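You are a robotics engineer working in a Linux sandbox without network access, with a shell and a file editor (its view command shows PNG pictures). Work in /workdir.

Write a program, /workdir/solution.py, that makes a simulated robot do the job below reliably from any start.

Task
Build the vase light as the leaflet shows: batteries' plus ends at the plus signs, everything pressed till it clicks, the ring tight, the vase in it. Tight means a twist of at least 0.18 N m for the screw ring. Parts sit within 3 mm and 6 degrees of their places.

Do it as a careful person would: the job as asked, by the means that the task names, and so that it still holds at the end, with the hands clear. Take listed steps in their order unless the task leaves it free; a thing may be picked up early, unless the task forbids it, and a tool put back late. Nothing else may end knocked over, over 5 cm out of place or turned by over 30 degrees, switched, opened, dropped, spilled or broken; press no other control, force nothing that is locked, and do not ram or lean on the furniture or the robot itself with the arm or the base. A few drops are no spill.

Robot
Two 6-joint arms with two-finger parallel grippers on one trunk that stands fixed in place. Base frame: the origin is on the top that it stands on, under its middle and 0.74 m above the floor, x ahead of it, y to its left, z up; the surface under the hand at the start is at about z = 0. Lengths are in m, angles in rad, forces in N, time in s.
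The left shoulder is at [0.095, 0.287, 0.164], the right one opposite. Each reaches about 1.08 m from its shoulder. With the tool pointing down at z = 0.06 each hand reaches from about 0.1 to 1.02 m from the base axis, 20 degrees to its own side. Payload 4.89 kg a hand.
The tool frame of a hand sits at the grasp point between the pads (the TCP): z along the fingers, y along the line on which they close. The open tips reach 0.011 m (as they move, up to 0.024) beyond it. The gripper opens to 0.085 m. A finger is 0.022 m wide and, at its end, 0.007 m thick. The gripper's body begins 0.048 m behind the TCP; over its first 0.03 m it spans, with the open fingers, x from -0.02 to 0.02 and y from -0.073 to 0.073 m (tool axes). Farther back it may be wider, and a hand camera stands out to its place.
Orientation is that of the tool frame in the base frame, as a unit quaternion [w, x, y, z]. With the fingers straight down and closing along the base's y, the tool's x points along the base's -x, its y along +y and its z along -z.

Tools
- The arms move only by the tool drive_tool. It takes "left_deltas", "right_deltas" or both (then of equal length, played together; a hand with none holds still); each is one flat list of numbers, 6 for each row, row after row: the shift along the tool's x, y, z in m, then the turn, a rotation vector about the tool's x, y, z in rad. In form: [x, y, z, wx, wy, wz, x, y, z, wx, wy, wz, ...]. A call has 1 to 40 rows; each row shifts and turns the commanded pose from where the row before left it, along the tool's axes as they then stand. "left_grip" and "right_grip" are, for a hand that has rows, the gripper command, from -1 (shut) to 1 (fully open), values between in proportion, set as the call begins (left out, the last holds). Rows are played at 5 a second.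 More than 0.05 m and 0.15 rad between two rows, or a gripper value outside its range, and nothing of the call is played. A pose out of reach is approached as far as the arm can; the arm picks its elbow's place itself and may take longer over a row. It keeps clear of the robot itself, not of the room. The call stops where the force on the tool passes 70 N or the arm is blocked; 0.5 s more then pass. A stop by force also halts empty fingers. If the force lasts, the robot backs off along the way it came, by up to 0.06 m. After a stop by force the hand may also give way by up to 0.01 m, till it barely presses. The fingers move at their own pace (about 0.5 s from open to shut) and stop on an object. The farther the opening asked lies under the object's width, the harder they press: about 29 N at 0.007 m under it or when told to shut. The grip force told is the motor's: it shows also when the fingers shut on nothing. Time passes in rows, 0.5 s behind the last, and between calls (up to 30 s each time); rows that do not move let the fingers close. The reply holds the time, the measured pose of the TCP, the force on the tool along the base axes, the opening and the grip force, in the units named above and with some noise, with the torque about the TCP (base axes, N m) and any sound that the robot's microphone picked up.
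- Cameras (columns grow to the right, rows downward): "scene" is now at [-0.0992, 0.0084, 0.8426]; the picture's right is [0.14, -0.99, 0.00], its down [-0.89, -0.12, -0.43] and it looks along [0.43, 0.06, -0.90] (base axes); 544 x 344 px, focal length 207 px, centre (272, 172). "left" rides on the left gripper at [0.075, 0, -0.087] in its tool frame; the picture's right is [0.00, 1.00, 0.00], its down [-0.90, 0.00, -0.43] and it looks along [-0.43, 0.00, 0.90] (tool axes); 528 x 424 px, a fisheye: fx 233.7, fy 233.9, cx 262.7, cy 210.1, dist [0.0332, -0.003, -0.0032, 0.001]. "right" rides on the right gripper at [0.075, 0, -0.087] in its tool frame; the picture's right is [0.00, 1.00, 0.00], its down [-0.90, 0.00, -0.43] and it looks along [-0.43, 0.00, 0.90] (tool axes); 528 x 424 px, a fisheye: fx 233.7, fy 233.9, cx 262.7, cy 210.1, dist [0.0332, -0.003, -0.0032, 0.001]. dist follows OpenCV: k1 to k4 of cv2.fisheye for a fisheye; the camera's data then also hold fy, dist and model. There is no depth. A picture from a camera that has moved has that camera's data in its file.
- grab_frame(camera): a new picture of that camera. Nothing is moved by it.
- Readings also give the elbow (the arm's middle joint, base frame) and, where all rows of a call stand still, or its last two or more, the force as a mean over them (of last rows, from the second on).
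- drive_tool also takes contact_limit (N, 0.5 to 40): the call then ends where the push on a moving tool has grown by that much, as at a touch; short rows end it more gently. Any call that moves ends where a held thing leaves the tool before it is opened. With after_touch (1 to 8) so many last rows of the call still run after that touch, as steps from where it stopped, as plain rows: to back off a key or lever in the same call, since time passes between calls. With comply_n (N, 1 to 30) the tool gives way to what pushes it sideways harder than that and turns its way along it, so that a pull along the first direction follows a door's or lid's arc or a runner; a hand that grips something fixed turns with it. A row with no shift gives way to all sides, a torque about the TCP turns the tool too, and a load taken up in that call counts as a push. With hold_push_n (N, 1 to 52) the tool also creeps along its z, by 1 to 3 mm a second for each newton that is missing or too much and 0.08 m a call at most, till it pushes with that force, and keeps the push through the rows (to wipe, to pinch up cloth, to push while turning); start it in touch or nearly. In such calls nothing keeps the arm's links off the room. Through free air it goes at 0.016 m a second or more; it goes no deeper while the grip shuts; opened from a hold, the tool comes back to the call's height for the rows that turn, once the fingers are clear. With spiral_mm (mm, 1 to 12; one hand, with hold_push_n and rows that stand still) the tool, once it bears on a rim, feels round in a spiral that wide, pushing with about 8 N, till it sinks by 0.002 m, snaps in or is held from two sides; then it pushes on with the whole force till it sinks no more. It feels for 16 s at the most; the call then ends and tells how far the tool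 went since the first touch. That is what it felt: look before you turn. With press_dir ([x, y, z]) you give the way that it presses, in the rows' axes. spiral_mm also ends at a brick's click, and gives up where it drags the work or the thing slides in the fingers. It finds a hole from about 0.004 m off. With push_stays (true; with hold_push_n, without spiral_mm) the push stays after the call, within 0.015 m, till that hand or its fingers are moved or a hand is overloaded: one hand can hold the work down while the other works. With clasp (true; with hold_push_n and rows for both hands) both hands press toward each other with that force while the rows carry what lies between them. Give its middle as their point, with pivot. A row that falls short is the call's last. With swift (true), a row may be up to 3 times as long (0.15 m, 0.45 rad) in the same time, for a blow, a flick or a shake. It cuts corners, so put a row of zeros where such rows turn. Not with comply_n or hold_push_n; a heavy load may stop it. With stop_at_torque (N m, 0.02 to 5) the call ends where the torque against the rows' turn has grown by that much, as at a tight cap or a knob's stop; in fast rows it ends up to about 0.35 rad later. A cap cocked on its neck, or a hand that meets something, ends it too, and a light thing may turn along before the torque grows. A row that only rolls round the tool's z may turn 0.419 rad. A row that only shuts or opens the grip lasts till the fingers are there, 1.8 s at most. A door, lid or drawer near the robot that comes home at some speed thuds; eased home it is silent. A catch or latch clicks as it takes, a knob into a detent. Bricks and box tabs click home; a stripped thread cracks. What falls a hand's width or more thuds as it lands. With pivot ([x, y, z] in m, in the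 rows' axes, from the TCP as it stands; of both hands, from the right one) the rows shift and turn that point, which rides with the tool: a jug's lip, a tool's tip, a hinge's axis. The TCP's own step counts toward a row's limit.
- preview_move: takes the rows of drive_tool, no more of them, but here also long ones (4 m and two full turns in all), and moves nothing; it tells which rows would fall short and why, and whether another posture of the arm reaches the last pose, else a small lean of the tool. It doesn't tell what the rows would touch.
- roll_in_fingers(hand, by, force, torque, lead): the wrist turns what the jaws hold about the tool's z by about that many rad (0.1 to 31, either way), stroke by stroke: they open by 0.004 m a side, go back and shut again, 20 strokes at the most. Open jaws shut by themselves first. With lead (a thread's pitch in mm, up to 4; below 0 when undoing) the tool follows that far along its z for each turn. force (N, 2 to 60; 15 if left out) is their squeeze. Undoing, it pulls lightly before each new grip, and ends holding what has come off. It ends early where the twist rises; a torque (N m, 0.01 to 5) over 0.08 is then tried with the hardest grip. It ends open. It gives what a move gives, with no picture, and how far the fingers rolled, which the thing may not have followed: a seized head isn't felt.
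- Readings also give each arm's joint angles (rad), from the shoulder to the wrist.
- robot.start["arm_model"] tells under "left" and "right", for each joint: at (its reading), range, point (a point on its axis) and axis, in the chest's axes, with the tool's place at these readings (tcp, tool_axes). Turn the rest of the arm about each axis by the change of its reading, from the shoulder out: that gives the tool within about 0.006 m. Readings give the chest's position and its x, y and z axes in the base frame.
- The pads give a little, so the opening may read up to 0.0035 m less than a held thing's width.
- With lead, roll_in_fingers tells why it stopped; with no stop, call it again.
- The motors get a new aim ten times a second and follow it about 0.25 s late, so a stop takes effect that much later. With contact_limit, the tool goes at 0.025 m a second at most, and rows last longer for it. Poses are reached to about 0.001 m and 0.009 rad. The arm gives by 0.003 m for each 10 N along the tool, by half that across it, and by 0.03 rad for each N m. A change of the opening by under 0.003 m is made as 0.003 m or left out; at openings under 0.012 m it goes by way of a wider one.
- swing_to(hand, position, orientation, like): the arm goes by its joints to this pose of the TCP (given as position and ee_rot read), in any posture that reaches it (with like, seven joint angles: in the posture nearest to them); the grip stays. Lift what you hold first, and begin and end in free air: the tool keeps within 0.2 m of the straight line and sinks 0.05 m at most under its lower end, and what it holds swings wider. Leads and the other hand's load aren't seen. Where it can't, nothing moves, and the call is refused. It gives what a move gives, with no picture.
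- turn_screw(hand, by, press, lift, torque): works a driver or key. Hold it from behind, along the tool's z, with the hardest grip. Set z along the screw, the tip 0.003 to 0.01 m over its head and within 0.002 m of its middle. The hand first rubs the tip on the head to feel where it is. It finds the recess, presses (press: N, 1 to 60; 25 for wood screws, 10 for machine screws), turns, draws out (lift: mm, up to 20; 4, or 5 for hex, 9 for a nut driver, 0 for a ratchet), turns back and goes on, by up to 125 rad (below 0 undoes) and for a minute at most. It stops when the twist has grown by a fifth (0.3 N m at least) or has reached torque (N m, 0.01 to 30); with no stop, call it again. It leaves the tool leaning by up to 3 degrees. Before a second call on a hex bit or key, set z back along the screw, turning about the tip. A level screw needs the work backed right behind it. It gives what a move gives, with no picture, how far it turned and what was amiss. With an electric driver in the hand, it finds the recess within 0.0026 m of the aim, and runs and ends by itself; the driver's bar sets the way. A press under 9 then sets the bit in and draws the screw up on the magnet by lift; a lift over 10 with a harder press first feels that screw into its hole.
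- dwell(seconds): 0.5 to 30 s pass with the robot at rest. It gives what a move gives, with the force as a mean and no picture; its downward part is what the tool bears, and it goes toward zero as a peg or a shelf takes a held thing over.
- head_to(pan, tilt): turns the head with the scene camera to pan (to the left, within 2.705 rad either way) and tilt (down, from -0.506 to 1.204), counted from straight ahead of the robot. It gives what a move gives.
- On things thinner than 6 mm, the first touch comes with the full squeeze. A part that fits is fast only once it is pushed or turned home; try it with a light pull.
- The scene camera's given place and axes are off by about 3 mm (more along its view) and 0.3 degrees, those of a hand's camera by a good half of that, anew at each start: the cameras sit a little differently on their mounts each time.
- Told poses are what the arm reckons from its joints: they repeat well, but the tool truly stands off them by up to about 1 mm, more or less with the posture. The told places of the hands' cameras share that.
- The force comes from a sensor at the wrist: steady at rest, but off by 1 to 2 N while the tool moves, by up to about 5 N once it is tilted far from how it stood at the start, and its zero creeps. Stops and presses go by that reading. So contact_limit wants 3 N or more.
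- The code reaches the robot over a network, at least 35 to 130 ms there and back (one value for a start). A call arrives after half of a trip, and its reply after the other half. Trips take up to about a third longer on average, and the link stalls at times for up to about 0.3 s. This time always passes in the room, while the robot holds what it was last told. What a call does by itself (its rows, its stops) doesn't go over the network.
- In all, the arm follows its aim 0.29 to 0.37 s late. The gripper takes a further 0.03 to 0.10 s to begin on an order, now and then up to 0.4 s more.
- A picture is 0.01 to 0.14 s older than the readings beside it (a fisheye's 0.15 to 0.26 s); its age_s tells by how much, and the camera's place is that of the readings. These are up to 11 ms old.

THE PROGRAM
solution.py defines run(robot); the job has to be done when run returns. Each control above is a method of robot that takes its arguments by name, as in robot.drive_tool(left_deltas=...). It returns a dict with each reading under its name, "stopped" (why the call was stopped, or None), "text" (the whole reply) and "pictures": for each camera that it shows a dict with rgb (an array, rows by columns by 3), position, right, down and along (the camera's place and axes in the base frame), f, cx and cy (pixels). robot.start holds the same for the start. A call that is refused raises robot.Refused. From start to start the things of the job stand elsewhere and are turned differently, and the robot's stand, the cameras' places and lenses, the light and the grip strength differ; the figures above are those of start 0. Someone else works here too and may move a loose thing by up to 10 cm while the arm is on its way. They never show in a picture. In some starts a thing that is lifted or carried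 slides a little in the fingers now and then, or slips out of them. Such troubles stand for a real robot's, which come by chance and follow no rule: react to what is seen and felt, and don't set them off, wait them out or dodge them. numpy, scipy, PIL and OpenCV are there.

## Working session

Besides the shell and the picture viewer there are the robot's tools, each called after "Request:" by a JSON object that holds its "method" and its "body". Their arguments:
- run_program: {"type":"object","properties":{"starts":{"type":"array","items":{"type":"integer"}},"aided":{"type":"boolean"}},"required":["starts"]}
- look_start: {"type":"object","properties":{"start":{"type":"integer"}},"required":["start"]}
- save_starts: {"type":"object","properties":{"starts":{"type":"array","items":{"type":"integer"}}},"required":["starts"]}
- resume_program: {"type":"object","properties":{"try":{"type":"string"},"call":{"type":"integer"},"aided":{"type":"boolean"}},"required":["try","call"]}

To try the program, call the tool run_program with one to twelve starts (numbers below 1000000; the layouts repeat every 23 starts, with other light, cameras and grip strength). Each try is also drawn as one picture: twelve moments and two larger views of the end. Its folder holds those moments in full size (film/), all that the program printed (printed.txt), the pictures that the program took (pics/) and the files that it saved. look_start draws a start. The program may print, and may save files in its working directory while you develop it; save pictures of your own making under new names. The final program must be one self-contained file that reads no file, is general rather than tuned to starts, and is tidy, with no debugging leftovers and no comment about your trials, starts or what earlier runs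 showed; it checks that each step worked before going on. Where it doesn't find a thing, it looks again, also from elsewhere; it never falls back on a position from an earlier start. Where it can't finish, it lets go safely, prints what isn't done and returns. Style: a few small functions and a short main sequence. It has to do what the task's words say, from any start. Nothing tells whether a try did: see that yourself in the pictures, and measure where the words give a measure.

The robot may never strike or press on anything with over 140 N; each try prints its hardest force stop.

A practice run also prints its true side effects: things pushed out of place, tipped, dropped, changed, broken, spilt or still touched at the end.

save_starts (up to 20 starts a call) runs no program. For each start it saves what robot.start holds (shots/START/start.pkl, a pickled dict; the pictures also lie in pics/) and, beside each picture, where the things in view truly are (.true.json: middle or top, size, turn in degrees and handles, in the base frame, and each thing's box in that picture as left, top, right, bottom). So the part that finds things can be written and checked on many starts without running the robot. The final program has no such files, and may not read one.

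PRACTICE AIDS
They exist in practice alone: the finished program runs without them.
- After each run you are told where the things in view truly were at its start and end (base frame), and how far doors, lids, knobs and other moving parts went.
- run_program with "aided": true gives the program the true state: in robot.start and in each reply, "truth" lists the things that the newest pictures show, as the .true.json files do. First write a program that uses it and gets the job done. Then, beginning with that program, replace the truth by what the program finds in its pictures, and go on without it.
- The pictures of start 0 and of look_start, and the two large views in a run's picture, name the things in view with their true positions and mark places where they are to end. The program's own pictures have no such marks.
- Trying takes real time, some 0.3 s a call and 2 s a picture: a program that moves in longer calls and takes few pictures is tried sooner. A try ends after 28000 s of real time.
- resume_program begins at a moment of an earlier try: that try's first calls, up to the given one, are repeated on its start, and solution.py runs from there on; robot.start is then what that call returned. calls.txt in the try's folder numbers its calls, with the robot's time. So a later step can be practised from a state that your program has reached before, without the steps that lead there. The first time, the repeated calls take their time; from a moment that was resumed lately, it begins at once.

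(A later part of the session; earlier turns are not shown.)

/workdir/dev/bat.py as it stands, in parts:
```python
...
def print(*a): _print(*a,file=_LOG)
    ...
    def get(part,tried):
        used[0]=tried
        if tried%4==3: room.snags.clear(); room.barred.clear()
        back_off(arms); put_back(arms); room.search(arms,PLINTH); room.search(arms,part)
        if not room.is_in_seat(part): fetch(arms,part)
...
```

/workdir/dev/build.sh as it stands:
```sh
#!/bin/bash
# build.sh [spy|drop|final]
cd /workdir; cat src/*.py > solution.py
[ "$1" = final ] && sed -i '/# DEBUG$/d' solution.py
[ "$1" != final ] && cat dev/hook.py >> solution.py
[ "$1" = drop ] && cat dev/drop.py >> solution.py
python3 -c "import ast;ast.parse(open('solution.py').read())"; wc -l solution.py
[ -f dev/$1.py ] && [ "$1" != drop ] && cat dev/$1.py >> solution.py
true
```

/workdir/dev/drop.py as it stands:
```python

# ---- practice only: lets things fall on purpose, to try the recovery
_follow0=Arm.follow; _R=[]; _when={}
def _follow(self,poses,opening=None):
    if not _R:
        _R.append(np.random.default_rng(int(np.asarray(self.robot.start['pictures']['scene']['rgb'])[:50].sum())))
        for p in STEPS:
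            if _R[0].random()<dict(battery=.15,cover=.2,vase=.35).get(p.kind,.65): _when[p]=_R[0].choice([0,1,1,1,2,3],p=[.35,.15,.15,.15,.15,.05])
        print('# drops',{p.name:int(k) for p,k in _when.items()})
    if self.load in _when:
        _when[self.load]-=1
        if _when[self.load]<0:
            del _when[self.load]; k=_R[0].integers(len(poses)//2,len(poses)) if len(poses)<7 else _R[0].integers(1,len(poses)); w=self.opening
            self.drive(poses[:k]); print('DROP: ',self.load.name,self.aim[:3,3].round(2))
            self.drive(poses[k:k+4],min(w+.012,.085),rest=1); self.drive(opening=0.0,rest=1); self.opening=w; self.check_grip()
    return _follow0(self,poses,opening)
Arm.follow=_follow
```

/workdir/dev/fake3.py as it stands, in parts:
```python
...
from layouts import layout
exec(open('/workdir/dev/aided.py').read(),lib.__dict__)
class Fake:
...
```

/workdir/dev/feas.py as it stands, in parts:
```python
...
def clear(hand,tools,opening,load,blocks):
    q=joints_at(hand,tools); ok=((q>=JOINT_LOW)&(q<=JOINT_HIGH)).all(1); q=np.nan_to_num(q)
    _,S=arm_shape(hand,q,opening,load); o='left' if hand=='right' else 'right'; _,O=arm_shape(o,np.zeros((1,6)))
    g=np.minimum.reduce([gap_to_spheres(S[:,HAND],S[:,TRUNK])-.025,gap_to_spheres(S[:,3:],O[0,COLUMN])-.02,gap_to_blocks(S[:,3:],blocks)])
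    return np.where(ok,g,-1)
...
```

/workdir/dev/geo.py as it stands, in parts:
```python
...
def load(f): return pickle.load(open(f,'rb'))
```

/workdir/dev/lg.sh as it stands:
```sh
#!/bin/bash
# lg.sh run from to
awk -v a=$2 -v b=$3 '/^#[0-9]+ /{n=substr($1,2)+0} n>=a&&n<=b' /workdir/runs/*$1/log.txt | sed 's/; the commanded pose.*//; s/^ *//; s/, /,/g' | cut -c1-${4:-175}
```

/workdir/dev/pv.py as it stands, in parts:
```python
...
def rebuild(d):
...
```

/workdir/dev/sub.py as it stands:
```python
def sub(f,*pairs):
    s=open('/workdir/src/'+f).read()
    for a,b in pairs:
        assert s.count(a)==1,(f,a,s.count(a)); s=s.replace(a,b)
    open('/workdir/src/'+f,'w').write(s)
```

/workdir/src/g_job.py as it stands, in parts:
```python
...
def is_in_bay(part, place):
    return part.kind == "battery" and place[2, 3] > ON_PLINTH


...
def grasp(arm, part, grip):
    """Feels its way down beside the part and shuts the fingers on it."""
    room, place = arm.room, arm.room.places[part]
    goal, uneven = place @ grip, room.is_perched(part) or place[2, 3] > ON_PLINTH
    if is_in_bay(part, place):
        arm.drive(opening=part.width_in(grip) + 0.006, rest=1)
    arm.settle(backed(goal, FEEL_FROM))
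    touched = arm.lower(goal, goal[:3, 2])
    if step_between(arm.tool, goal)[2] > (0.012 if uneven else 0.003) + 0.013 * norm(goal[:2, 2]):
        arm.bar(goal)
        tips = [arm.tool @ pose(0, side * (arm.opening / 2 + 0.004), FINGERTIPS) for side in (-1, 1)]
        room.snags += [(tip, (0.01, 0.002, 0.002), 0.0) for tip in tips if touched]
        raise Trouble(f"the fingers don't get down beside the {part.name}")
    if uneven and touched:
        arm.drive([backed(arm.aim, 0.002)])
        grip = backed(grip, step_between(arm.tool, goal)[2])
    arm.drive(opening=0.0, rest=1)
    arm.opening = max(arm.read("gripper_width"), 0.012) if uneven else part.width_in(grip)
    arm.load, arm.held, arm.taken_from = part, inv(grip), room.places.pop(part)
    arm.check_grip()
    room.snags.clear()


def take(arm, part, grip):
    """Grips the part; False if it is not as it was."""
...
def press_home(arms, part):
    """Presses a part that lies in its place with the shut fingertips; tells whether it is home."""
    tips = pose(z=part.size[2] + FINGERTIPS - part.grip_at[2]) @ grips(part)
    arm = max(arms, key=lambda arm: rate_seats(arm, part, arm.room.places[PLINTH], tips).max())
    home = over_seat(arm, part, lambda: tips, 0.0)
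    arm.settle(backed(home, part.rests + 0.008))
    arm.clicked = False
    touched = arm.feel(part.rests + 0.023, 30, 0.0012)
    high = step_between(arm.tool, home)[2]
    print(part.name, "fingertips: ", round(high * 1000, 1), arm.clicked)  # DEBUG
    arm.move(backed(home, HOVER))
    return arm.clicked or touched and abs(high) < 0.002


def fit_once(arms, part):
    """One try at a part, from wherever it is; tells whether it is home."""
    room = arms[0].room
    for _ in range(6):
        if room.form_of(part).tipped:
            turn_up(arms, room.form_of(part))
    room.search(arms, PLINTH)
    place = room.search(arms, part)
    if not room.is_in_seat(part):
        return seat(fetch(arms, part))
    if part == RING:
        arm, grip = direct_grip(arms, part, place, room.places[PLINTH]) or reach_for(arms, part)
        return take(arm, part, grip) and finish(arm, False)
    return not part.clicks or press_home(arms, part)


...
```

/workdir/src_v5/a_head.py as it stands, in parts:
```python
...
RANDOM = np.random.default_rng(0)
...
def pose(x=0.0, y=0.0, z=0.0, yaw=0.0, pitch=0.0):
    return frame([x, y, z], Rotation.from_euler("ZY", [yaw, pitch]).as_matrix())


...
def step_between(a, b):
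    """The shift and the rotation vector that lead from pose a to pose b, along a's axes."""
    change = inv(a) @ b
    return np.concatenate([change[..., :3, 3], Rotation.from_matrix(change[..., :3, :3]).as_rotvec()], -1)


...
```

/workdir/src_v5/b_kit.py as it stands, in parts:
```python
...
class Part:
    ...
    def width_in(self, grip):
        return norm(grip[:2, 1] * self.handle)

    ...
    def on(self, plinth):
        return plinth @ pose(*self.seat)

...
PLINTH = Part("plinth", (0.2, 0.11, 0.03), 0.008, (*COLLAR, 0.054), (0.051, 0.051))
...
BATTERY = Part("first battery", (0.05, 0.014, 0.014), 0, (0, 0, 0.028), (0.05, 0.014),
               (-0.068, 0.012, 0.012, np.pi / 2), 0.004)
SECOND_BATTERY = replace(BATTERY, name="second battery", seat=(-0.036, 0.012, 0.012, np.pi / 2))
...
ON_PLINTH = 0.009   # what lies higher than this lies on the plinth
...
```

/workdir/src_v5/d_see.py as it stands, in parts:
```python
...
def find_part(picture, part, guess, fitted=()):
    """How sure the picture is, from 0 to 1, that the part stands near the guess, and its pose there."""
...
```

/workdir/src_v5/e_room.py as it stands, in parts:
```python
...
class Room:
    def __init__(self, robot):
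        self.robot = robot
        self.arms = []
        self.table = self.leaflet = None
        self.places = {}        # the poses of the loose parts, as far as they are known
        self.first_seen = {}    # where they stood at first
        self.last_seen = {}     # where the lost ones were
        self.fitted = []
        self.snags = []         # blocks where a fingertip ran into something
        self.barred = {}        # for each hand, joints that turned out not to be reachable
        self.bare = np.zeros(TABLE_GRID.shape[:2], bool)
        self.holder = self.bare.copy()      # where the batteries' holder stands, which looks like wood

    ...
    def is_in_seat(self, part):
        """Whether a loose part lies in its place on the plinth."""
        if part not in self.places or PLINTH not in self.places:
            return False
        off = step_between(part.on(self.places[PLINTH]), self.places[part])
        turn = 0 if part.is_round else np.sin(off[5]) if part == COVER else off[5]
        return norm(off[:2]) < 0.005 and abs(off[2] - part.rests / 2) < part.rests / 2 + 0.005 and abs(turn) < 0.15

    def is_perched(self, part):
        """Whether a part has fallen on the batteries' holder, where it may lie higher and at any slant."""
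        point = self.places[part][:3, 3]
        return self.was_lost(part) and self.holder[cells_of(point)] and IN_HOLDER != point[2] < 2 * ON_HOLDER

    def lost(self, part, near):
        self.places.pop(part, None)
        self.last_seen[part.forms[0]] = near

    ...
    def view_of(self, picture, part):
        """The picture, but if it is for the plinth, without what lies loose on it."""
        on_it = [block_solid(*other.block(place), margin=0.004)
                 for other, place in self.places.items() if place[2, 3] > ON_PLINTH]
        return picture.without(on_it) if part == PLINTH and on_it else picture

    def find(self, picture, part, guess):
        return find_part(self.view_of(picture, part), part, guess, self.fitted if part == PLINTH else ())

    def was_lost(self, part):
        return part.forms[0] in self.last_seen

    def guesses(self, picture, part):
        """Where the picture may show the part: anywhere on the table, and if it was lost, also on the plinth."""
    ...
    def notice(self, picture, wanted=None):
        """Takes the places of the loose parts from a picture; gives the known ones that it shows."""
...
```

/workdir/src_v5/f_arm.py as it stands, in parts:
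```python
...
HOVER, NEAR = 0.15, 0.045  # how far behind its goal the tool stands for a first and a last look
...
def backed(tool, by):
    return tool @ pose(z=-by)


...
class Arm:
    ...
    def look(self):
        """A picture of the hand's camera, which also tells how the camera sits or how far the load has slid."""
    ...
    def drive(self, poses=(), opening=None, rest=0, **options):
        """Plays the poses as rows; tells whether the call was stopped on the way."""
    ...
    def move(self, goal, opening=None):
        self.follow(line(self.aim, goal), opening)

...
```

Request:
{"method": "run_program", "body": {"starts": [1,2,4,9,10,13,15,16,19,22], "aided": true}}

```text
start 1: the program ran to its end; ended at 543 s after 342 calls; force stops 0; side effects: none; picture: runs/045_start1/film.png
truly, at the start (base frame, m): walnut plinth middle [0.231, -0.169, 0.021], turned -40.0 degrees; diffuser cap middle [0.407, -0.24, 0.008], turned -170.0 degrees; orange bud vase middle [0.471, -0.402, 0.058], turned -171.0 degrees; battery middle [0.047, 0.104, 0.015], turned -54.0 degrees; battery middle [0.073, 0.069, 0.015], turned -54.0 degrees; battery cover middle [0.044, -0.232, 0.01], turned -5.0 degrees; lamp puck middle [0.379, -0.161, 0.012], turned -82.0 degrees; screw ring middle [0.277, -0.471, 0.016], turned -165.0 degrees; dimmer knob middle [0.189, 0.034, 0.009], turned 0.0 degrees; leaflet middle [0.505, 0.012, 0.133], turned -37.0 degrees; corner post middle [0.601, -0.552, 0.054], turned -45.0 degrees; dome nut middle [0.543, -0.602, 0.009], turned -45.0 degrees; corner post middle [0.636, -0.587, 0.054], turned -45.0 degrees; dome nut middle [0.582, -0.641, 0.009], turned -45.0 degrees; corner post middle [0.672, -0.622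, 0.054], turned -45.0 degrees; post holder middle [0.654, -0.605, 0.012], turned -45.0 degrees
truly, at the end (base frame, m): walnut plinth middle [0.215, -0.156, 0.021], turned -40.0 degrees; diffuser cap middle [0.407, -0.24, 0.008], turned -170.0 degrees; orange bud vase middle [0.471, -0.402, 0.058], turned -171.0 degrees; battery middle [-0.193, 0.26, 0.007], turned 155.0 degrees; battery middle [0.195, -0.124, 0.019], turned -39.0 degrees; battery cover middle [0.044, -0.232, 0.01], turned -5.0 degrees; lamp puck middle [0.379, -0.161, 0.012], turned -82.0 degrees; screw ring middle [0.277, -0.471, 0.016], turned -165.0 degrees; dimmer knob middle [0.189, 0.034, 0.009], turned 0.0 degrees; cell holder middle [0.06, 0.087, 0.006], turned -54.0 degrees; leaflet middle [0.505, 0.012, 0.133], turned -37.0 degrees
0 | 0 seat fit0 2 | 0 0 0 1 fit0

start 2: the program ran to its end; ended at 435 s after 316 calls; force stops 0; side effects: vl cell1 is still touched; picture: runs/045_start2/film.png
truly, at the start (base frame, m): walnut plinth middle [0.179, -0.071, 0.021], turned -161.0 degrees; orange bud vase middle [0.355, -0.116, 0.058], turned -180.0 degrees; battery middle [0.214, 0.216, 0.015], turned -82.0 degrees; battery middle [0.22, 0.172, 0.015], turned -82.0 degrees; battery cover middle [0.326, 0.136, 0.01], turned 167.0 degrees; lamp puck middle [0.33, -0.3, 0.012], turned -126.0 degrees; screw ring middle [0.314, -0.369, 0.016], turned -177.0 degrees; leaflet middle [0.559, -0.285, 0.133], turned -78.0 degrees; cell holder middle [0.217, 0.195, 0.006], turned -82.0 degrees
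truly, at the end (base frame, m): walnut plinth middle [0.179, -0.071, 0.021], turned -161.0 degrees; diffuser cap middle [0.162, -0.364, 0.008], turned 15.0 degrees; orange bud vase middle [0.355, -0.116, 0.058], turned -180.0 degrees; battery middle [0.214, 0.216, 0.015], turned -82.0 degrees; battery middle [0.254, -0.061, 0.025], turned 179.0 degrees; battery cover middle [0.326, 0.136, 0.01], turned 167.0 degrees; lamp puck middle [0.33, -0.3, 0.012], turned -126.0 degrees; screw ring middle [0.314, -0.369, 0.016], turned -177.0 degrees; dimmer knob middle [0.078, 0.289, 0.009], turned 45.0 degrees; cell holder middle [0.217, 0.195, 0.006], turned -82.0 degrees; corner post middle [0.285, -0.565, 0.054], turned -90.0 degrees; corner post middle [0.285, -0.615, 0.054], turned -90.0 degrees; leaflet middle [0.559, -0.285, 0.133], turned -78.0 degrees; dome nut middle [0.208, -0.56, 0.009], turned -90.0 degrees; corner post middle [0.285, -0.665, 0.054], turned -90.0 degrees; post holder middle [0.285, -0.64, 0.012], turned -90.0 degrees
0 | 0 0 FAIL

start 4: the program ran to its end; ended at 360 s after 227 calls; force stops 0; side effects: none; picture: runs/045_start4/film.png
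truly, at the start (base frame, m): walnut plinth middle [0.248, -0.095, 0.021], turned -21.0 degrees; diffuser cap middle [0.414, -0.172, 0.008], turned 26.0 degrees; orange bud vase middle [0.393, -0.352, 0.058], turned 9.0 degrees; battery middle [0.217, 0.249, 0.015], turned -97.0 degrees; battery middle [0.212, 0.205, 0.015], turned -97.0 degrees; battery cover middle [0.2, 0.428, 0.01], turned -87.0 degrees; lamp puck middle [0.211, 0.053, 0.012], turned -147.0 degrees; screw ring middle [0.05, -0.129, 0.016], turned -169.0 degrees; dimmer knob middle [0.325, 0.402, 0.009], turned -62.0 degrees; leaflet middle [0.634, -0.122, 0.133], turned -99.0 degrees; cell holder middle [0.215, 0.228, 0.006], turned -97.0 degrees
truly, at the end (base frame, m): walnut plinth middle [0.247, -0.095, 0.021], turned -21.0 degrees; diffuser cap middle [0.414, -0.172, 0.008], turned 26.0 degrees; orange bud vase middle [0.393, -0.352, 0.058], turned 9.0 degrees; battery middle [0.188, -0.059, 0.019], turned -21.0 degrees; battery middle [0.218, -0.071, 0.019], turned -20.0 degrees; battery cover middle [0.2, 0.428, 0.01], turned -87.0 degrees; lamp puck middle [0.211, 0.053, 0.012], turned -147.0 degrees; screw ring middle [0.05, -0.129, 0.016], turned -169.0 degrees; dimmer knob middle [0.325, 0.402, 0.009], turned -62.0 degrees; cell holder middle [0.215, 0.228, 0.006], turned -97.0 degrees; leaflet middle [0.634, -0.122, 0.133], turned -99.0 degrees
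0 | 0 seat fit3 0 | 0 0 seat fit0

start 9: the program ran to its end; ended at 783 s after 474 calls; force stops 0; side effects: vl cell0 on the floor; vl cell1 is still touched; picture: runs/045_start9/film.png
truly, at the start (base frame, m): walnut plinth middle [0.36, 0.372, 0.021], turned 112.0 degrees; diffuser cap middle [0.263, 0.148, 0.008], turned -89.0 degrees; orange bud vase middle [0.107, 0.117, 0.058], turned 28.0 degrees; battery middle [0.562, 0.537, 0.015], turned -112.0 degrees; battery middle [0.546, 0.496, 0.015], turned -112.0 degrees; battery cover middle [0.291, 0.622, 0.01], turned -86.0 degrees; lamp puck middle [0.135, 0.264, 0.012], turned -41.0 degrees; screw ring middle [0.026, 0.252, 0.016], turned 161.0 degrees; dimmer knob middle [0.494, 0.424, 0.009], turned -66.0 degrees; leaflet middle [0.503, -0.032, 0.133], turned -140.0 degrees; cell holder middle [0.554, 0.518, 0.006], turned -112.0 degrees
truly, at the end (base frame, m): walnut plinth middle [0.36, 0.373, 0.021], turned 113.0 degrees; diffuser cap middle [0.263, 0.148, 0.008], turned -89.0 degrees; orange bud vase middle [0.107, 0.117, 0.058], turned 28.0 degrees; battery middle [0.375, 0.306, 0.019], turned 114.0 degrees; battery cover middle [0.291, 0.622, 0.01], turned -86.0 degrees; lamp puck middle [0.135, 0.264, 0.012], turned -41.0 degrees; screw ring middle [0.026, 0.252, 0.016], turned 161.0 degrees; dimmer knob middle [0.494, 0.424, 0.009], turned -66.0 degrees; leaflet middle [0.503, -0.032, 0.133], turned -140.0 degrees; cell holder middle [0.554, 0.518, 0.006], turned -112.0 degrees
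0 | 1 0 0 seat fit2 FAIL

start 10: the program ran to its end; ended at 628 s after 373 calls; force stops 0; side effects: none; picture: runs/045_start10/film.png
truly, at the start (base frame, m): walnut plinth middle [0.397, 0.303, 0.021], turned 16.0 degrees; diffuser cap middle [0.194, 0.365, 0.008], turned -25.0 degrees; orange bud vase middle [0.282, 0.136, 0.058], turned -24.0 degrees; battery middle [0.618, 0.395, 0.015], turned -144.0 degrees; battery middle [0.582, 0.37, 0.015], turned -144.0 degrees; battery cover middle [0.612, 0.56, 0.01], turned 152.0 degrees; lamp puck middle [0.032, 0.125, 0.012], turned 8.0 degrees; screw ring middle [0.089, 0.273, 0.016], turned -88.0 degrees; dimmer knob middle [0.301, 0.503, 0.009], turned -23.0 degrees; leaflet middle [0.525, -0.01, 0.133], turned -132.0 degrees; cell holder middle [0.601, 0.383, 0.006], turned -144.0 degrees
truly, at the end (base frame, m): walnut plinth middle [0.396, 0.303, 0.021], turned 16.0 degrees; diffuser cap middle [0.194, 0.365, 0.008], turned -25.0 degrees; orange bud vase middle [0.282, 0.136, 0.058], turned -24.0 degrees; battery middle [0.359, 0.304, 0.019], turned 15.0 degrees; battery middle [0.328, 0.296, 0.019], turned 16.0 degrees; battery cover middle [0.612, 0.56, 0.01], turned 152.0 degrees; lamp puck middle [0.032, 0.125, 0.012], turned 8.0 degrees; screw ring middle [0.089, 0.273, 0.016], turned -88.0 degrees; dimmer knob middle [0.301, 0.503, 0.009], turned -23.0 degrees; leaflet middle [0.525, -0.01, 0.133], turned -132.0 degrees; cell holder middle [0.601, 0.383, 0.006], turned -144.0 degrees; corner post middle [-0.057, -0.106, 0.054], turned -135.0 degrees
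0 | 0 0 0 0 fit0 0 | 0 0 seat fit0

start 13: the program ran to its end; ended at 292 s after 200 calls; force stops 0; side effects: none; picture: runs/045_start13/film.png
truly, at the start (base frame, m): walnut plinth middle [0.356, 0.337, 0.021], turned -117.0 degrees; diffuser cap middle [0.16, 0.228, 0.008], turned -71.0 degrees; orange bud vase middle [0.242, 0.04, 0.058], turned 70.0 degrees; battery middle [0.61, 0.427, 0.015], turned -145.0 degrees; battery middle [0.573, 0.402, 0.015], turned -145.0 degrees; battery cover middle [0.347, 0.581, 0.01], turned -54.0 degrees; lamp puck middle [0.21, 0.262, 0.012], turned 140.0 degrees; screw ring middle [0.073, 0.169, 0.016], turned -25.0 degrees; dimmer knob middle [0.585, 0.555, 0.009], turned -80.0 degrees; leaflet middle [0.522, 0.027, 0.133], turned -121.0 degrees; cell holder middle [0.593, 0.415, 0.006], turned -145.0 degrees
truly, at the end (base frame, m): walnut plinth middle [0.356, 0.337, 0.021], turned -117.0 degrees; diffuser cap middle [0.16, 0.228, 0.008], turned -71.0 degrees; orange bud vase middle [0.242, 0.04, 0.058], turned 70.0 degrees; battery middle [0.61, 0.427, 0.015], turned -145.0 degrees; battery middle [0.392, 0.395, 0.028], turned 80.0 degrees; battery cover middle [0.347, 0.581, 0.01], turned -54.0 degrees; lamp puck middle [0.21, 0.262, 0.012], turned 140.0 degrees; screw ring middle [0.073, 0.169, 0.016], turned -25.0 degrees; dimmer knob middle [0.585, 0.555, 0.009], turned -80.0 degrees; leaflet middle [0.522, 0.027, 0.133], turned -121.0 degrees; cell holder middle [0.593, 0.415, 0.006], turned -145.0 degrees
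0 | 0 0 seat fitFAIL

start 15: the program ran to its end; ended at 505 s after 287 calls; force stops 0; side effects: none; picture: runs/045_start15/film.png
truly, at the start (base frame, m): walnut plinth middle [0.342, 0.338, 0.021], turned 148.0 degrees; diffuser cap middle [0.056, 0.103, 0.008], turned -130.0 degrees; orange bud vase middle [0.338, 0.107, 0.058], turned -160.0 degrees; battery middle [0.493, 0.432, 0.015], turned -96.0 degrees; battery middle [0.488, 0.388, 0.015], turned -96.0 degrees; battery cover middle [0.584, 0.51, 0.01], turned 57.0 degrees; lamp puck middle [0.252, 0.046, 0.012], turned 179.0 degrees; screw ring middle [0.171, 0.299, 0.016], turned 102.0 degrees; dimmer knob middle [0.437, 0.691, 0.009], turned 164.0 degrees; leaflet middle [0.482, 0.012, 0.133], turned -139.0 degrees; cell holder middle [0.491, 0.411, 0.006], turned -96.0 degrees
truly, at the end (base frame, m): walnut plinth middle [0.343, 0.338, 0.021], turned 148.0 degrees; diffuser cap middle [0.056, 0.103, 0.008], turned -130.0 degrees; orange bud vase middle [0.338, 0.107, 0.058], turned -160.0 degrees; battery middle [0.367, 0.309, 0.019], turned 148.0 degrees; battery middle [0.394, 0.292, 0.019], turned -31.0 degrees; battery cover middle [0.584, 0.51, 0.01], turned 57.0 degrees; lamp puck middle [0.252, 0.046, 0.012], turned 179.0 degrees; screw ring middle [0.171, 0.299, 0.016], turned 102.0 degrees; dimmer knob middle [0.437, 0.691, 0.009], turned 164.0 degrees; cell holder middle [0.491, 0.411, 0.006], turned -96.0 degrees; corner post middle [-0.057, -0.106, 0.054], turned -135.0 degrees; corner post middle [-0.092, -0.141, 0.054], turned -135.0 degrees; corner post middle [-0.127, -0.177, 0.054], turned -135.0 degrees; lantern roof middle [-0.042, -0.269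, 0.028], turned -135.0 degrees; leaflet middle [0.482, 0.012, 0.133], turned -139.0 degrees; post holder middle [-0.11, -0.159, 0.012], turned -135.0 degrees
2 | 0 2 seat fit0 0 | 0 0 seat fit0

start 16: the program ran to its end; ended at 557 s after 308 calls; force stops 0; side effects: none; picture: runs/045_start16/film.png
truly, at the start (base frame, m): walnut plinth middle [0.306, 0.203, 0.021], turned -179.0 degrees; diffuser cap middle [0.311, 0.421, 0.008], turned -87.0 degrees; orange bud vase middle [0.158, 0.015, 0.058], turned 137.0 degrees; battery middle [0.597, 0.551, 0.015], turned -119.0 degrees; battery middle [0.576, 0.513, 0.015], turned -119.0 degrees; battery cover middle [0.503, 0.624, 0.01], turned 74.0 degrees; lamp puck middle [0.114, 0.124, 0.012], turned -139.0 degrees; screw ring middle [-0.015, 0.247, 0.016], turned 74.0 degrees; dimmer knob middle [0.436, 0.281, 0.009], turned -169.0 degrees; leaflet middle [0.516, 0.007, 0.133], turned -127.0 degrees; cell holder middle [0.587, 0.533, 0.006], turned -119.0 degrees
truly, at the end (base frame, m): walnut plinth middle [0.306, 0.204, 0.021], turned -179.0 degrees; diffuser cap middle [0.311, 0.421, 0.008], turned -87.0 degrees; orange bud vase middle [0.158, 0.015, 0.058], turned 137.0 degrees; battery middle [0.342, 0.192, 0.019], turned 1.0 degrees; battery middle [0.374, 0.193, 0.019], turned 0.0 degrees; battery cover middle [0.503, 0.624, 0.01], turned 74.0 degrees; lamp puck middle [0.114, 0.124, 0.012], turned -139.0 degrees; screw ring middle [-0.015, 0.247, 0.016], turned 74.0 degrees; dimmer knob middle [0.436, 0.281, 0.009], turned -169.0 degrees; leaflet middle [0.516, 0.007, 0.133], turned -127.0 degrees
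0 | 1 seat fit0 0 | 0 0 4 fit0

start 19: the program ran to its end; ended at 237 s after 152 calls; force stops 0; side effects: none; picture: runs/045_start19/film.png
truly, at the start (base frame, m): walnut plinth middle [0.208, 0.08, 0.021], turned 113.0 degrees; diffuser cap middle [0.239, -0.114, 0.008], turned 129.0 degrees; orange bud vase middle [0.42, -0.279, 0.058], turned 139.0 degrees; battery middle [0.467, 0.266, 0.015], turned -101.0 degrees; battery middle [0.459, 0.223, 0.015], turned -101.0 degrees; battery cover middle [0.273, 0.355, 0.01], turned 169.0 degrees; lamp puck middle [0.314, -0.152, 0.012], turned -64.0 degrees; screw ring middle [0.273, -0.344, 0.016], turned -76.0 degrees; dimmer knob middle [0.173, 0.267, 0.009], turned 1.0 degrees; leaflet middle [0.623, -0.159, 0.133], turned -88.0 degrees; cell holder middle [0.463, 0.246, 0.006], turned -101.0 degrees
truly, at the end (base frame, m): walnut plinth middle [0.208, 0.08, 0.021], turned 113.0 degrees; diffuser cap middle [0.239, -0.114, 0.008], turned 129.0 degrees; orange bud vase middle [0.42, -0.279, 0.058], turned 139.0 degrees; battery middle [0.211, 0.042, 0.019], turned 113.0 degrees; battery middle [0.223, 0.013, 0.019], turned 112.0 degrees; battery cover middle [0.273, 0.355, 0.01], turned 169.0 degrees; lamp puck middle [0.314, -0.152, 0.012], turned -64.0 degrees; screw ring middle [0.273, -0.344, 0.016], turned -76.0 degrees; dimmer knob middle [0.173, 0.267, 0.009], turned 1.0 degrees; leaflet middle [0.623, -0.159, 0.133], turned -88.0 degrees; corner post middle [0.285, -0.565, 0.054], turned -90.0 degrees
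0 | 1 seat fit0 0 | 1 seat fit0

start 22: the program ran to its end; ended at 267 s after 174 calls; force stops 0; side effects: none; picture: runs/045_start22/film.png
truly, at the start (base frame, m): walnut plinth middle [0.201, -0.025, 0.021], turned 169.0 degrees; diffuser cap middle [0.334, -0.366, 0.008], turned -78.0 degrees; orange bud vase middle [0.346, -0.201, 0.058], turned 5.0 degrees; battery middle [0.394, 0.236, 0.015], turned -119.0 degrees; battery middle [0.373, 0.198, 0.015], turned -119.0 degrees; battery cover middle [0.176, 0.292, 0.01], turned 130.0 degrees; lamp puck middle [0.096, -0.136, 0.012], turned -100.0 degrees; screw ring middle [0.231, -0.333, 0.016], turned -37.0 degrees; dimmer knob middle [0.3, 0.157, 0.009], turned 65.0 degrees; leaflet middle [0.611, -0.244, 0.133], turned -91.0 degrees; cell holder middle [0.384, 0.218, 0.006], turned -119.0 degrees
truly, at the end (base frame, m): walnut plinth middle [0.201, -0.025, 0.021], turned 169.0 degrees; diffuser cap middle [0.334, -0.366, 0.008], turned -78.0 degrees; orange bud vase middle [0.346, -0.201, 0.058], turned 5.0 degrees; battery middle [0.266, -0.05, 0.019], turned 168.0 degrees; battery middle [0.234, -0.044, 0.019], turned 169.0 degrees; battery cover middle [0.176, 0.292, 0.01], turned 130.0 degrees; lamp puck middle [0.096, -0.136, 0.012], turned -100.0 degrees; screw ring middle [0.231, -0.333, 0.016], turned -37.0 degrees; dimmer knob middle [0.3, 0.157, 0.009], turned 65.0 degrees; corner post middle [0.285, -0.765, 0.054], turned -90.0 degrees; dome nut middle [0.208, -0.775, 0.009], turned -90.0 degrees; corner post middle [0.285, -0.715, 0.054], turned -90.0 degrees; dome nut middle [0.208, -0.72, 0.009], turned -90.0 degrees; corner post middle [0.285,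 -0.665, 0.054], turned -90.0 degrees; dome nut middle [0.208, -0.665, 0.009], turned -90.0 degrees; post holder middle [0.285, -0.69, 0.012], turned -90.0 degrees
0 | 0 seat fit0 0 | 0 0 seat fit0
```

```bash
cd /workdir; for s in 1 13; do echo == $s; grep -E "^[a-zA-Z ]*: |^not seen|touch \[|pressed \[|bat\+[A-Z]" runs/045_start$s/log.txt | sed -E 's/ (pli|cov|kno|puc|cap|rin|vas)(\+NEW\[[^]]*\])?(\([^)]*\))?//g' | uniq -c | cut -c5-130; done
```

```text
== 1
  1       seen bat+NEW[0.074 0.068 0.008](0.8 -1.2 -0.0d) bat+NEW[0.048 0.104 0.008](0.9 -1.0 0.8d)
  1 DROP:  first battery 0.167 24
  1       seen bat+NEW[0.073 0.068 0.004](-0.1 -1.0 0.5d)
  1 RESULT:  True 0 62
  1 DROP:  first battery 0.173 67
  1       seen bat(-2.0 -3.4 0.8d) bat+NEW[ 0.187 -0.117  0.016](-1.2 -0.4 0.4d)
  1 RESULT:  True 0 70
  1 FIT:  70
  1 first battery fingertips:  -0.7 True
  1 DROP:  second battery 0.13 95
  1       seen bat+NEW[0.045 0.105 0.004](-1.5 0.4 1.9d)
  1 second battery: the second battery is not in the fingers
  1       seen bat+NEW[ 0.183 -0.107  0.023](4.1 8.7 -2.7d)
  1 second battery: the second battery is not in the fingers
  1       seen bat+NEW[ 0.184 -0.115  0.022](-1.5 3.8 0.9d)
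  1 RESULT:  True 2 158
  1 DROP:  second battery 0.139 162
  1       seen+MOVED[ 0.215 -0.157  0.   ](-0.6 -1.4 0.5d) bat+NEW[ 0.186 -0.119  0.022](1.0 -1.2 -177.4d)
  1 RESULT:  True 0 195
  1 DROP:  second battery 0.087 199
  1       seen bat+NEW[ 0.195 -0.13   0.022](0.2 -0.9 167.9d)
  1       seen bat+MOVED[ 0.286 -0.318  0.   ](19.2 -0.3 0.1d)!WRONG
  1       seen bat+MOVED[ 0.272 -0.331  0.   ](-0.1 -0.1 0.4d)
  1 RESULT:  True 0 236
  1 DROP:  second battery 0.104 240
  1       seen bat+NEW[ 0.196 -0.123  0.022](0.3 0.6 20.8d)
  1 RESULT:  True 0 271
  1 DROP:  second battery 0.173 275
  1       seen bat+NEW[ 0.196 -0.127  0.022](0.3 -1.2 52.7d)
  1 second battery: something is in the way under the second battery
  1 RESULT:  True 1 310
  1 FIT:  310
  1 second battery touch [-0.6 -0.8  5. ] True
  1 second battery pressed [-0.8 -0.7  0.6] True
== 13
  1       seen bat+NEW[0.574 0.402 0.008](0.4 0.7 -1.2d) bat+NEW[0.61  0.427 0.008](-0.4 -0.2 0.6d)
  1 DROP:  first battery 0.149 22
  1       seen bat(1.2 -1.1 0.7d) bat+NEW[0.574 0.401 0.004](1.2 -0.7 0.9d)
  1 RESULT:  True 0 51
  1 DROP:  first battery 0.087 55
  1       seen bat(0.1 -1.1 0.8d) bat+NEW[0.389 0.376 0.022](1.2 -0.2 -175.1d)
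  1 RESULT:  True 0 87
  1 DROP:  first battery 0.139 91
  1       seen bat(0.2 -1.4 1.3d) bat+NEW[0.394 0.393 0.015](-1.6 0.5 166.0d)
  1 RESULT:  True 0 94
  1 FIT:  94
  1 first battery fingertips:  11.4 False
  1 first battery: it is not home
  1 first battery fingertips:  12.1 False
  1 first battery: it is not home
  1 first battery fingertips:  11.8 False
  1 first battery: it is not home
  1 first battery fingertips:  11.8 False
  1 first battery: it is not home
  1 first battery fingertips:  11.5 False
  1 first battery: it is not home
  1 first battery fingertips:  11.1 False
  1 first battery: it is not home
  1 first battery fingertips:  11.7 False
  1 first battery: it is not home
  1 first battery fingertips:  11.1 False
  1 first battery: it is not home
  1 first battery fingertips:  11.1 False
  1 first battery: it is not home
  1 first battery fingertips:  11.1 False
  1 first battery: it is not home
  1 first battery fingertips:  11.7 False
  1 first battery: it is not home
  1 first battery fingertips:  11.4 False
  1 first battery: it is not home
```

```bash
cd /workdir; bash dev/lg.sh 045_start1 100 113 150 | grep -v "^seen"; echo; grep -E "^[a-zA-Z ]*: |^not seen|bat\+[A-Z]" runs/045_start9/log.txt | sed -E 's/ (pli|cov|kno|puc|cap|rin|vas)(\+NEW\[[^]]*\])?(\([^)]*\))?//g' | uniq -c | cut -c5-130 | tail -42 | head -24
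```

```text
#100 pic left second battery ['home_in','come_over','take']
#101 t164 l move<home_in<come_over n5 [0.0133,0.0796,0.0775] F [0.1,-0.3,-0.1] w 0.0268 0.1
#102 pic left second battery ['home_in','come_over','take']
#103 t166 l move<home_in<come_over n4 [0.0447,0.1053,0.0813] F [-0.5,-0.2,-0.2] w 0.0268 0.0
#104 t167 l move<settle<grasp n3 [0.0448,0.1052,0.0707] F [0.1,-0.7,0.3] w 0.0268 0.0
#105 t168 l move<settle<grasp n3 [0.046,0.1057,0.0706] F [-0.5,-0.5,-0.3] w 0.0268 0.1
#106 t172 l feel<lower<grasp n12 [0.0463,0.1057,0.0367] F [-0.4,-0.5,0.0] w 0.0268 0.0
#107 t173 l grasp<take<fetch n1 [0.0462,0.1057,0.0369] F [-0.4,0.0,0.6] w 0.0139 32.9
#108 t174 l move<fetch<get n6 [0.0463,0.106,0.1865] F [0.3,-0.1,-0.5] w 0.0 26.4 stopped in row 6 (left hand): the held thing left the tool
second battery: the second battery is not in the fingers
#109 t175 l rise<back_off<get n3 [0.0464,0.1064,0.2001] F [0.1,-0.2,-0.2] w 0.0 26.6
#110 t177 l travel<look_at<search n5 [0.0263,0.0717,0.3002] F [-0.1,-0.2,-0.8] w 0.0848 0.0
#111 pic left second battery ['look_at','search','get']
#112 t180 l travel<home_in<come_over n9 [0.157,-0.1375,0.2011] F [-0.1,-0.2,0.1] w 0.0268 0.0
#113 pic left second battery ['home_in','come_over','take']

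  1       seen bat(1.1 -0.9 0.4d) bat+NEW[0.546 0.496 0.004](1.0 -0.4 1.3d)
  1 RESULT:  True 0 54
  1 DROP:  first battery 0.139 58
  1       seen bat(-2.0 -3.2 2.5d) bat+NEW[0.371 0.304 0.022](-2.7 1.0 179.4d)
  1 first battery: the first battery is not in the fingers
  1       seen bat+NEW[0.32  0.293 0.   ](-1.2 1.1 -179.9d)
  1 RESULT:  True 1 105
  1 DROP:  first battery 0.121 109
  1       seen bat(-1.4 -1.8 2.3d) bat+NEW[0.367 0.288 0.021](1.7 1.7 4.5d)
  1 RESULT:  True 0 139
  1 DROP:  first battery 0.156 143
  1       seen bat+NEW[0.37  0.304 0.016](-1.5 -1.3 9.4d)
  1 RESULT:  True 0 146
  1 FIT:  146
  1 first battery fingertips:  11.1 False
  1 first battery: it is not home
  1 first battery: the first battery is not in the fingers
  1       seen bat+NEW[0.277 0.32  0.   ](-0.8 -1.4 -2.3d)
  1 DROP:  second battery 0.167 228
  1 second battery: the second battery is not seen
  1       seen bat+NEW[0.371 0.312 0.021](0.4 -8.3 3.5d)
  1 second battery: the second battery is not in the fingers
  1       seen bat+NEW[0.371 0.312 0.022](0.6 -9.0 2.5d)
  1 second battery: the second battery is not in the fingers
```

```bash
cd /workdir/dev; grep -n "is_in_seat" ../src/*.py; cat > /tmp/e3.py <<'E'
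import sys; sys.path.insert(0,'/workdir/dev')
from sub import sub
sub('g_job.py',
('''    goal, uneven = place @ grip, room.is_perched(part) or place[2, 3] > ON_PLINTH
    if is_in_bay(part, place):
        arm.drive(opening=part.width_in(grip) + 0.006, rest=1)
''','''    if is_in_bay(part, place):      # there is little room beside it, so each try takes it at another point
        grip = grip @ pose(RANDOM.uniform(-0.01, 0.01))
        arm.drive(opening=part.width_in(grip) + 0.006, rest=1)
    goal, uneven = place @ grip, room.is_perched(part) or place[2, 3] > ON_PLINTH
'''),
('''    room.snags.clear()


def take''','''    room.snags, room.jammed = [], None


def take'''),
('''    arm.move(backed(home, HOVER))
    return arm.clicked or touched and abs(high) < 0.002
''','''    arm.move(backed(home, HOVER))
    is_home = arm.clicked or touched and abs(high) < 0.002
    arm.room.jammed = None if is_home else part
    return is_home
'''),
('''    if not room.is_in_seat(part):
''','''    if not room.is_in_seat(part) or part == room.jammed:
'''))
sub('e_room.py',
('''        self.snags = [] ''','''        self.jammed = None      # a part that lies in its place, but would not be pressed home
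        self.snags = [] '''),
('''    def find(self, picture, part, guess):
        return find_part(self.view_of(picture, part), part, guess, self.fitted if part == PLINTH else ())
''','''    def find(self, picture, part, guess):
        """Like find_part, but the battery that is already fitted is not taken for the other one."""
        sure, place = find_part(self.view_of(picture, part), part, guess, self.fitted if part == PLINTH else ())
        if part == SECOND_BATTERY and BATTERY in self.fitted and PLINTH in self.places:
            sure *= norm(step_between(BATTERY.on(self.places[PLINTH]), place) * [0.7, 1, 0, 0, 0, 0.03]) > 0.011
        return sure, place
'''))
E
python3 /tmp/e3.py; cd ..; bash dev/build.sh spy; cd dev; ls ../runs/045_start9/p2[3-9]*.pkl | sed 's/.*\///' | tr '\n' ' '; cat > t.py <<'E'
from pv import *
for f in ['045_start1/p111']+[x[14:-4] for x in sorted(glob.glob('/workdir/runs/045_start9/p*.pkl')) if int(x[-7:-4])>228]:
    d=load(f'/workdir/runs/{f}.pkl'); room,arm=rebuild(d)
    if 'second battery' in d['places']: room.lost(SECOND_BATTERY,d['places']['second battery'])
    P=arm.look(); room.notice(P); print(f[-3:],room.places.get(SECOND_BATTERY,np.zeros((4,4)))[:3,3]*1000 if SECOND_BATTERY in room.places else '-',end='; ')
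E
python3 t.py
```

```text
../src/e_room.py:63:    def is_in_seat(self, part):
../src/g_job.py:392:    if not room.is_in_seat(part):
1649 solution.py
p231.pkl p233.pkl p235.pkl p237.pkl p240.pkl p242.pkl p244.pkl p246.pkl p250.pkl p252.pkl p254.pkl p257.pkl p259.pkl p261.pkl p263.pkl p265.pkl p267.pkl p269.pkl p279.pkl p281.pkl p283.pkl p285.pkl p287.pkl p289.pkl 111 -; 231 -; 233 -; 235 -; 237 -; 240 -; 242 -; 244 -; 246 -; 250 -; 252 -; 254 -; 257 -; 259 -; 261 -; 263 -; 265 -; 267 -; 269 -; 279 -; 281 -; 283 -; 285 -; 287 -; 289 -; 300 -; 302 -; 304 -; 306 -; 308 -; 310 -; 318 -; 320 -; 322 -; 324 -; 326 -; 328 -; 338 -; 340 -; 342 -; 344 -; 346 -; 348 -; 359 -; 361 -; 363 -; 365 -; 367 -; 369 -; 380 -; 382 -; 384 -; 386 -; 389 -; 392 -; 395 -; 397 -; 399 -; 402 -; 404 -; 406 -; 408 -; 410 -; 419 -; 421 -; 423 -; 425 -; 427 -; 429 -; 439 -; 441 -; 443 -; 445 -; 447 -; 449 -; 459 -; 461 -; 463 -; 465 -; 467 -; 469 -; 
```

```bash
cd /workdir; bash dev/build.sh drop; echo 'def print(*a): _print(*a,file=_LOG); s=" ".join(map(str,a)); s.startswith(("Not in","The vase")) and _print(s)' >> solution.py
```

```text
1666 solution.py
```

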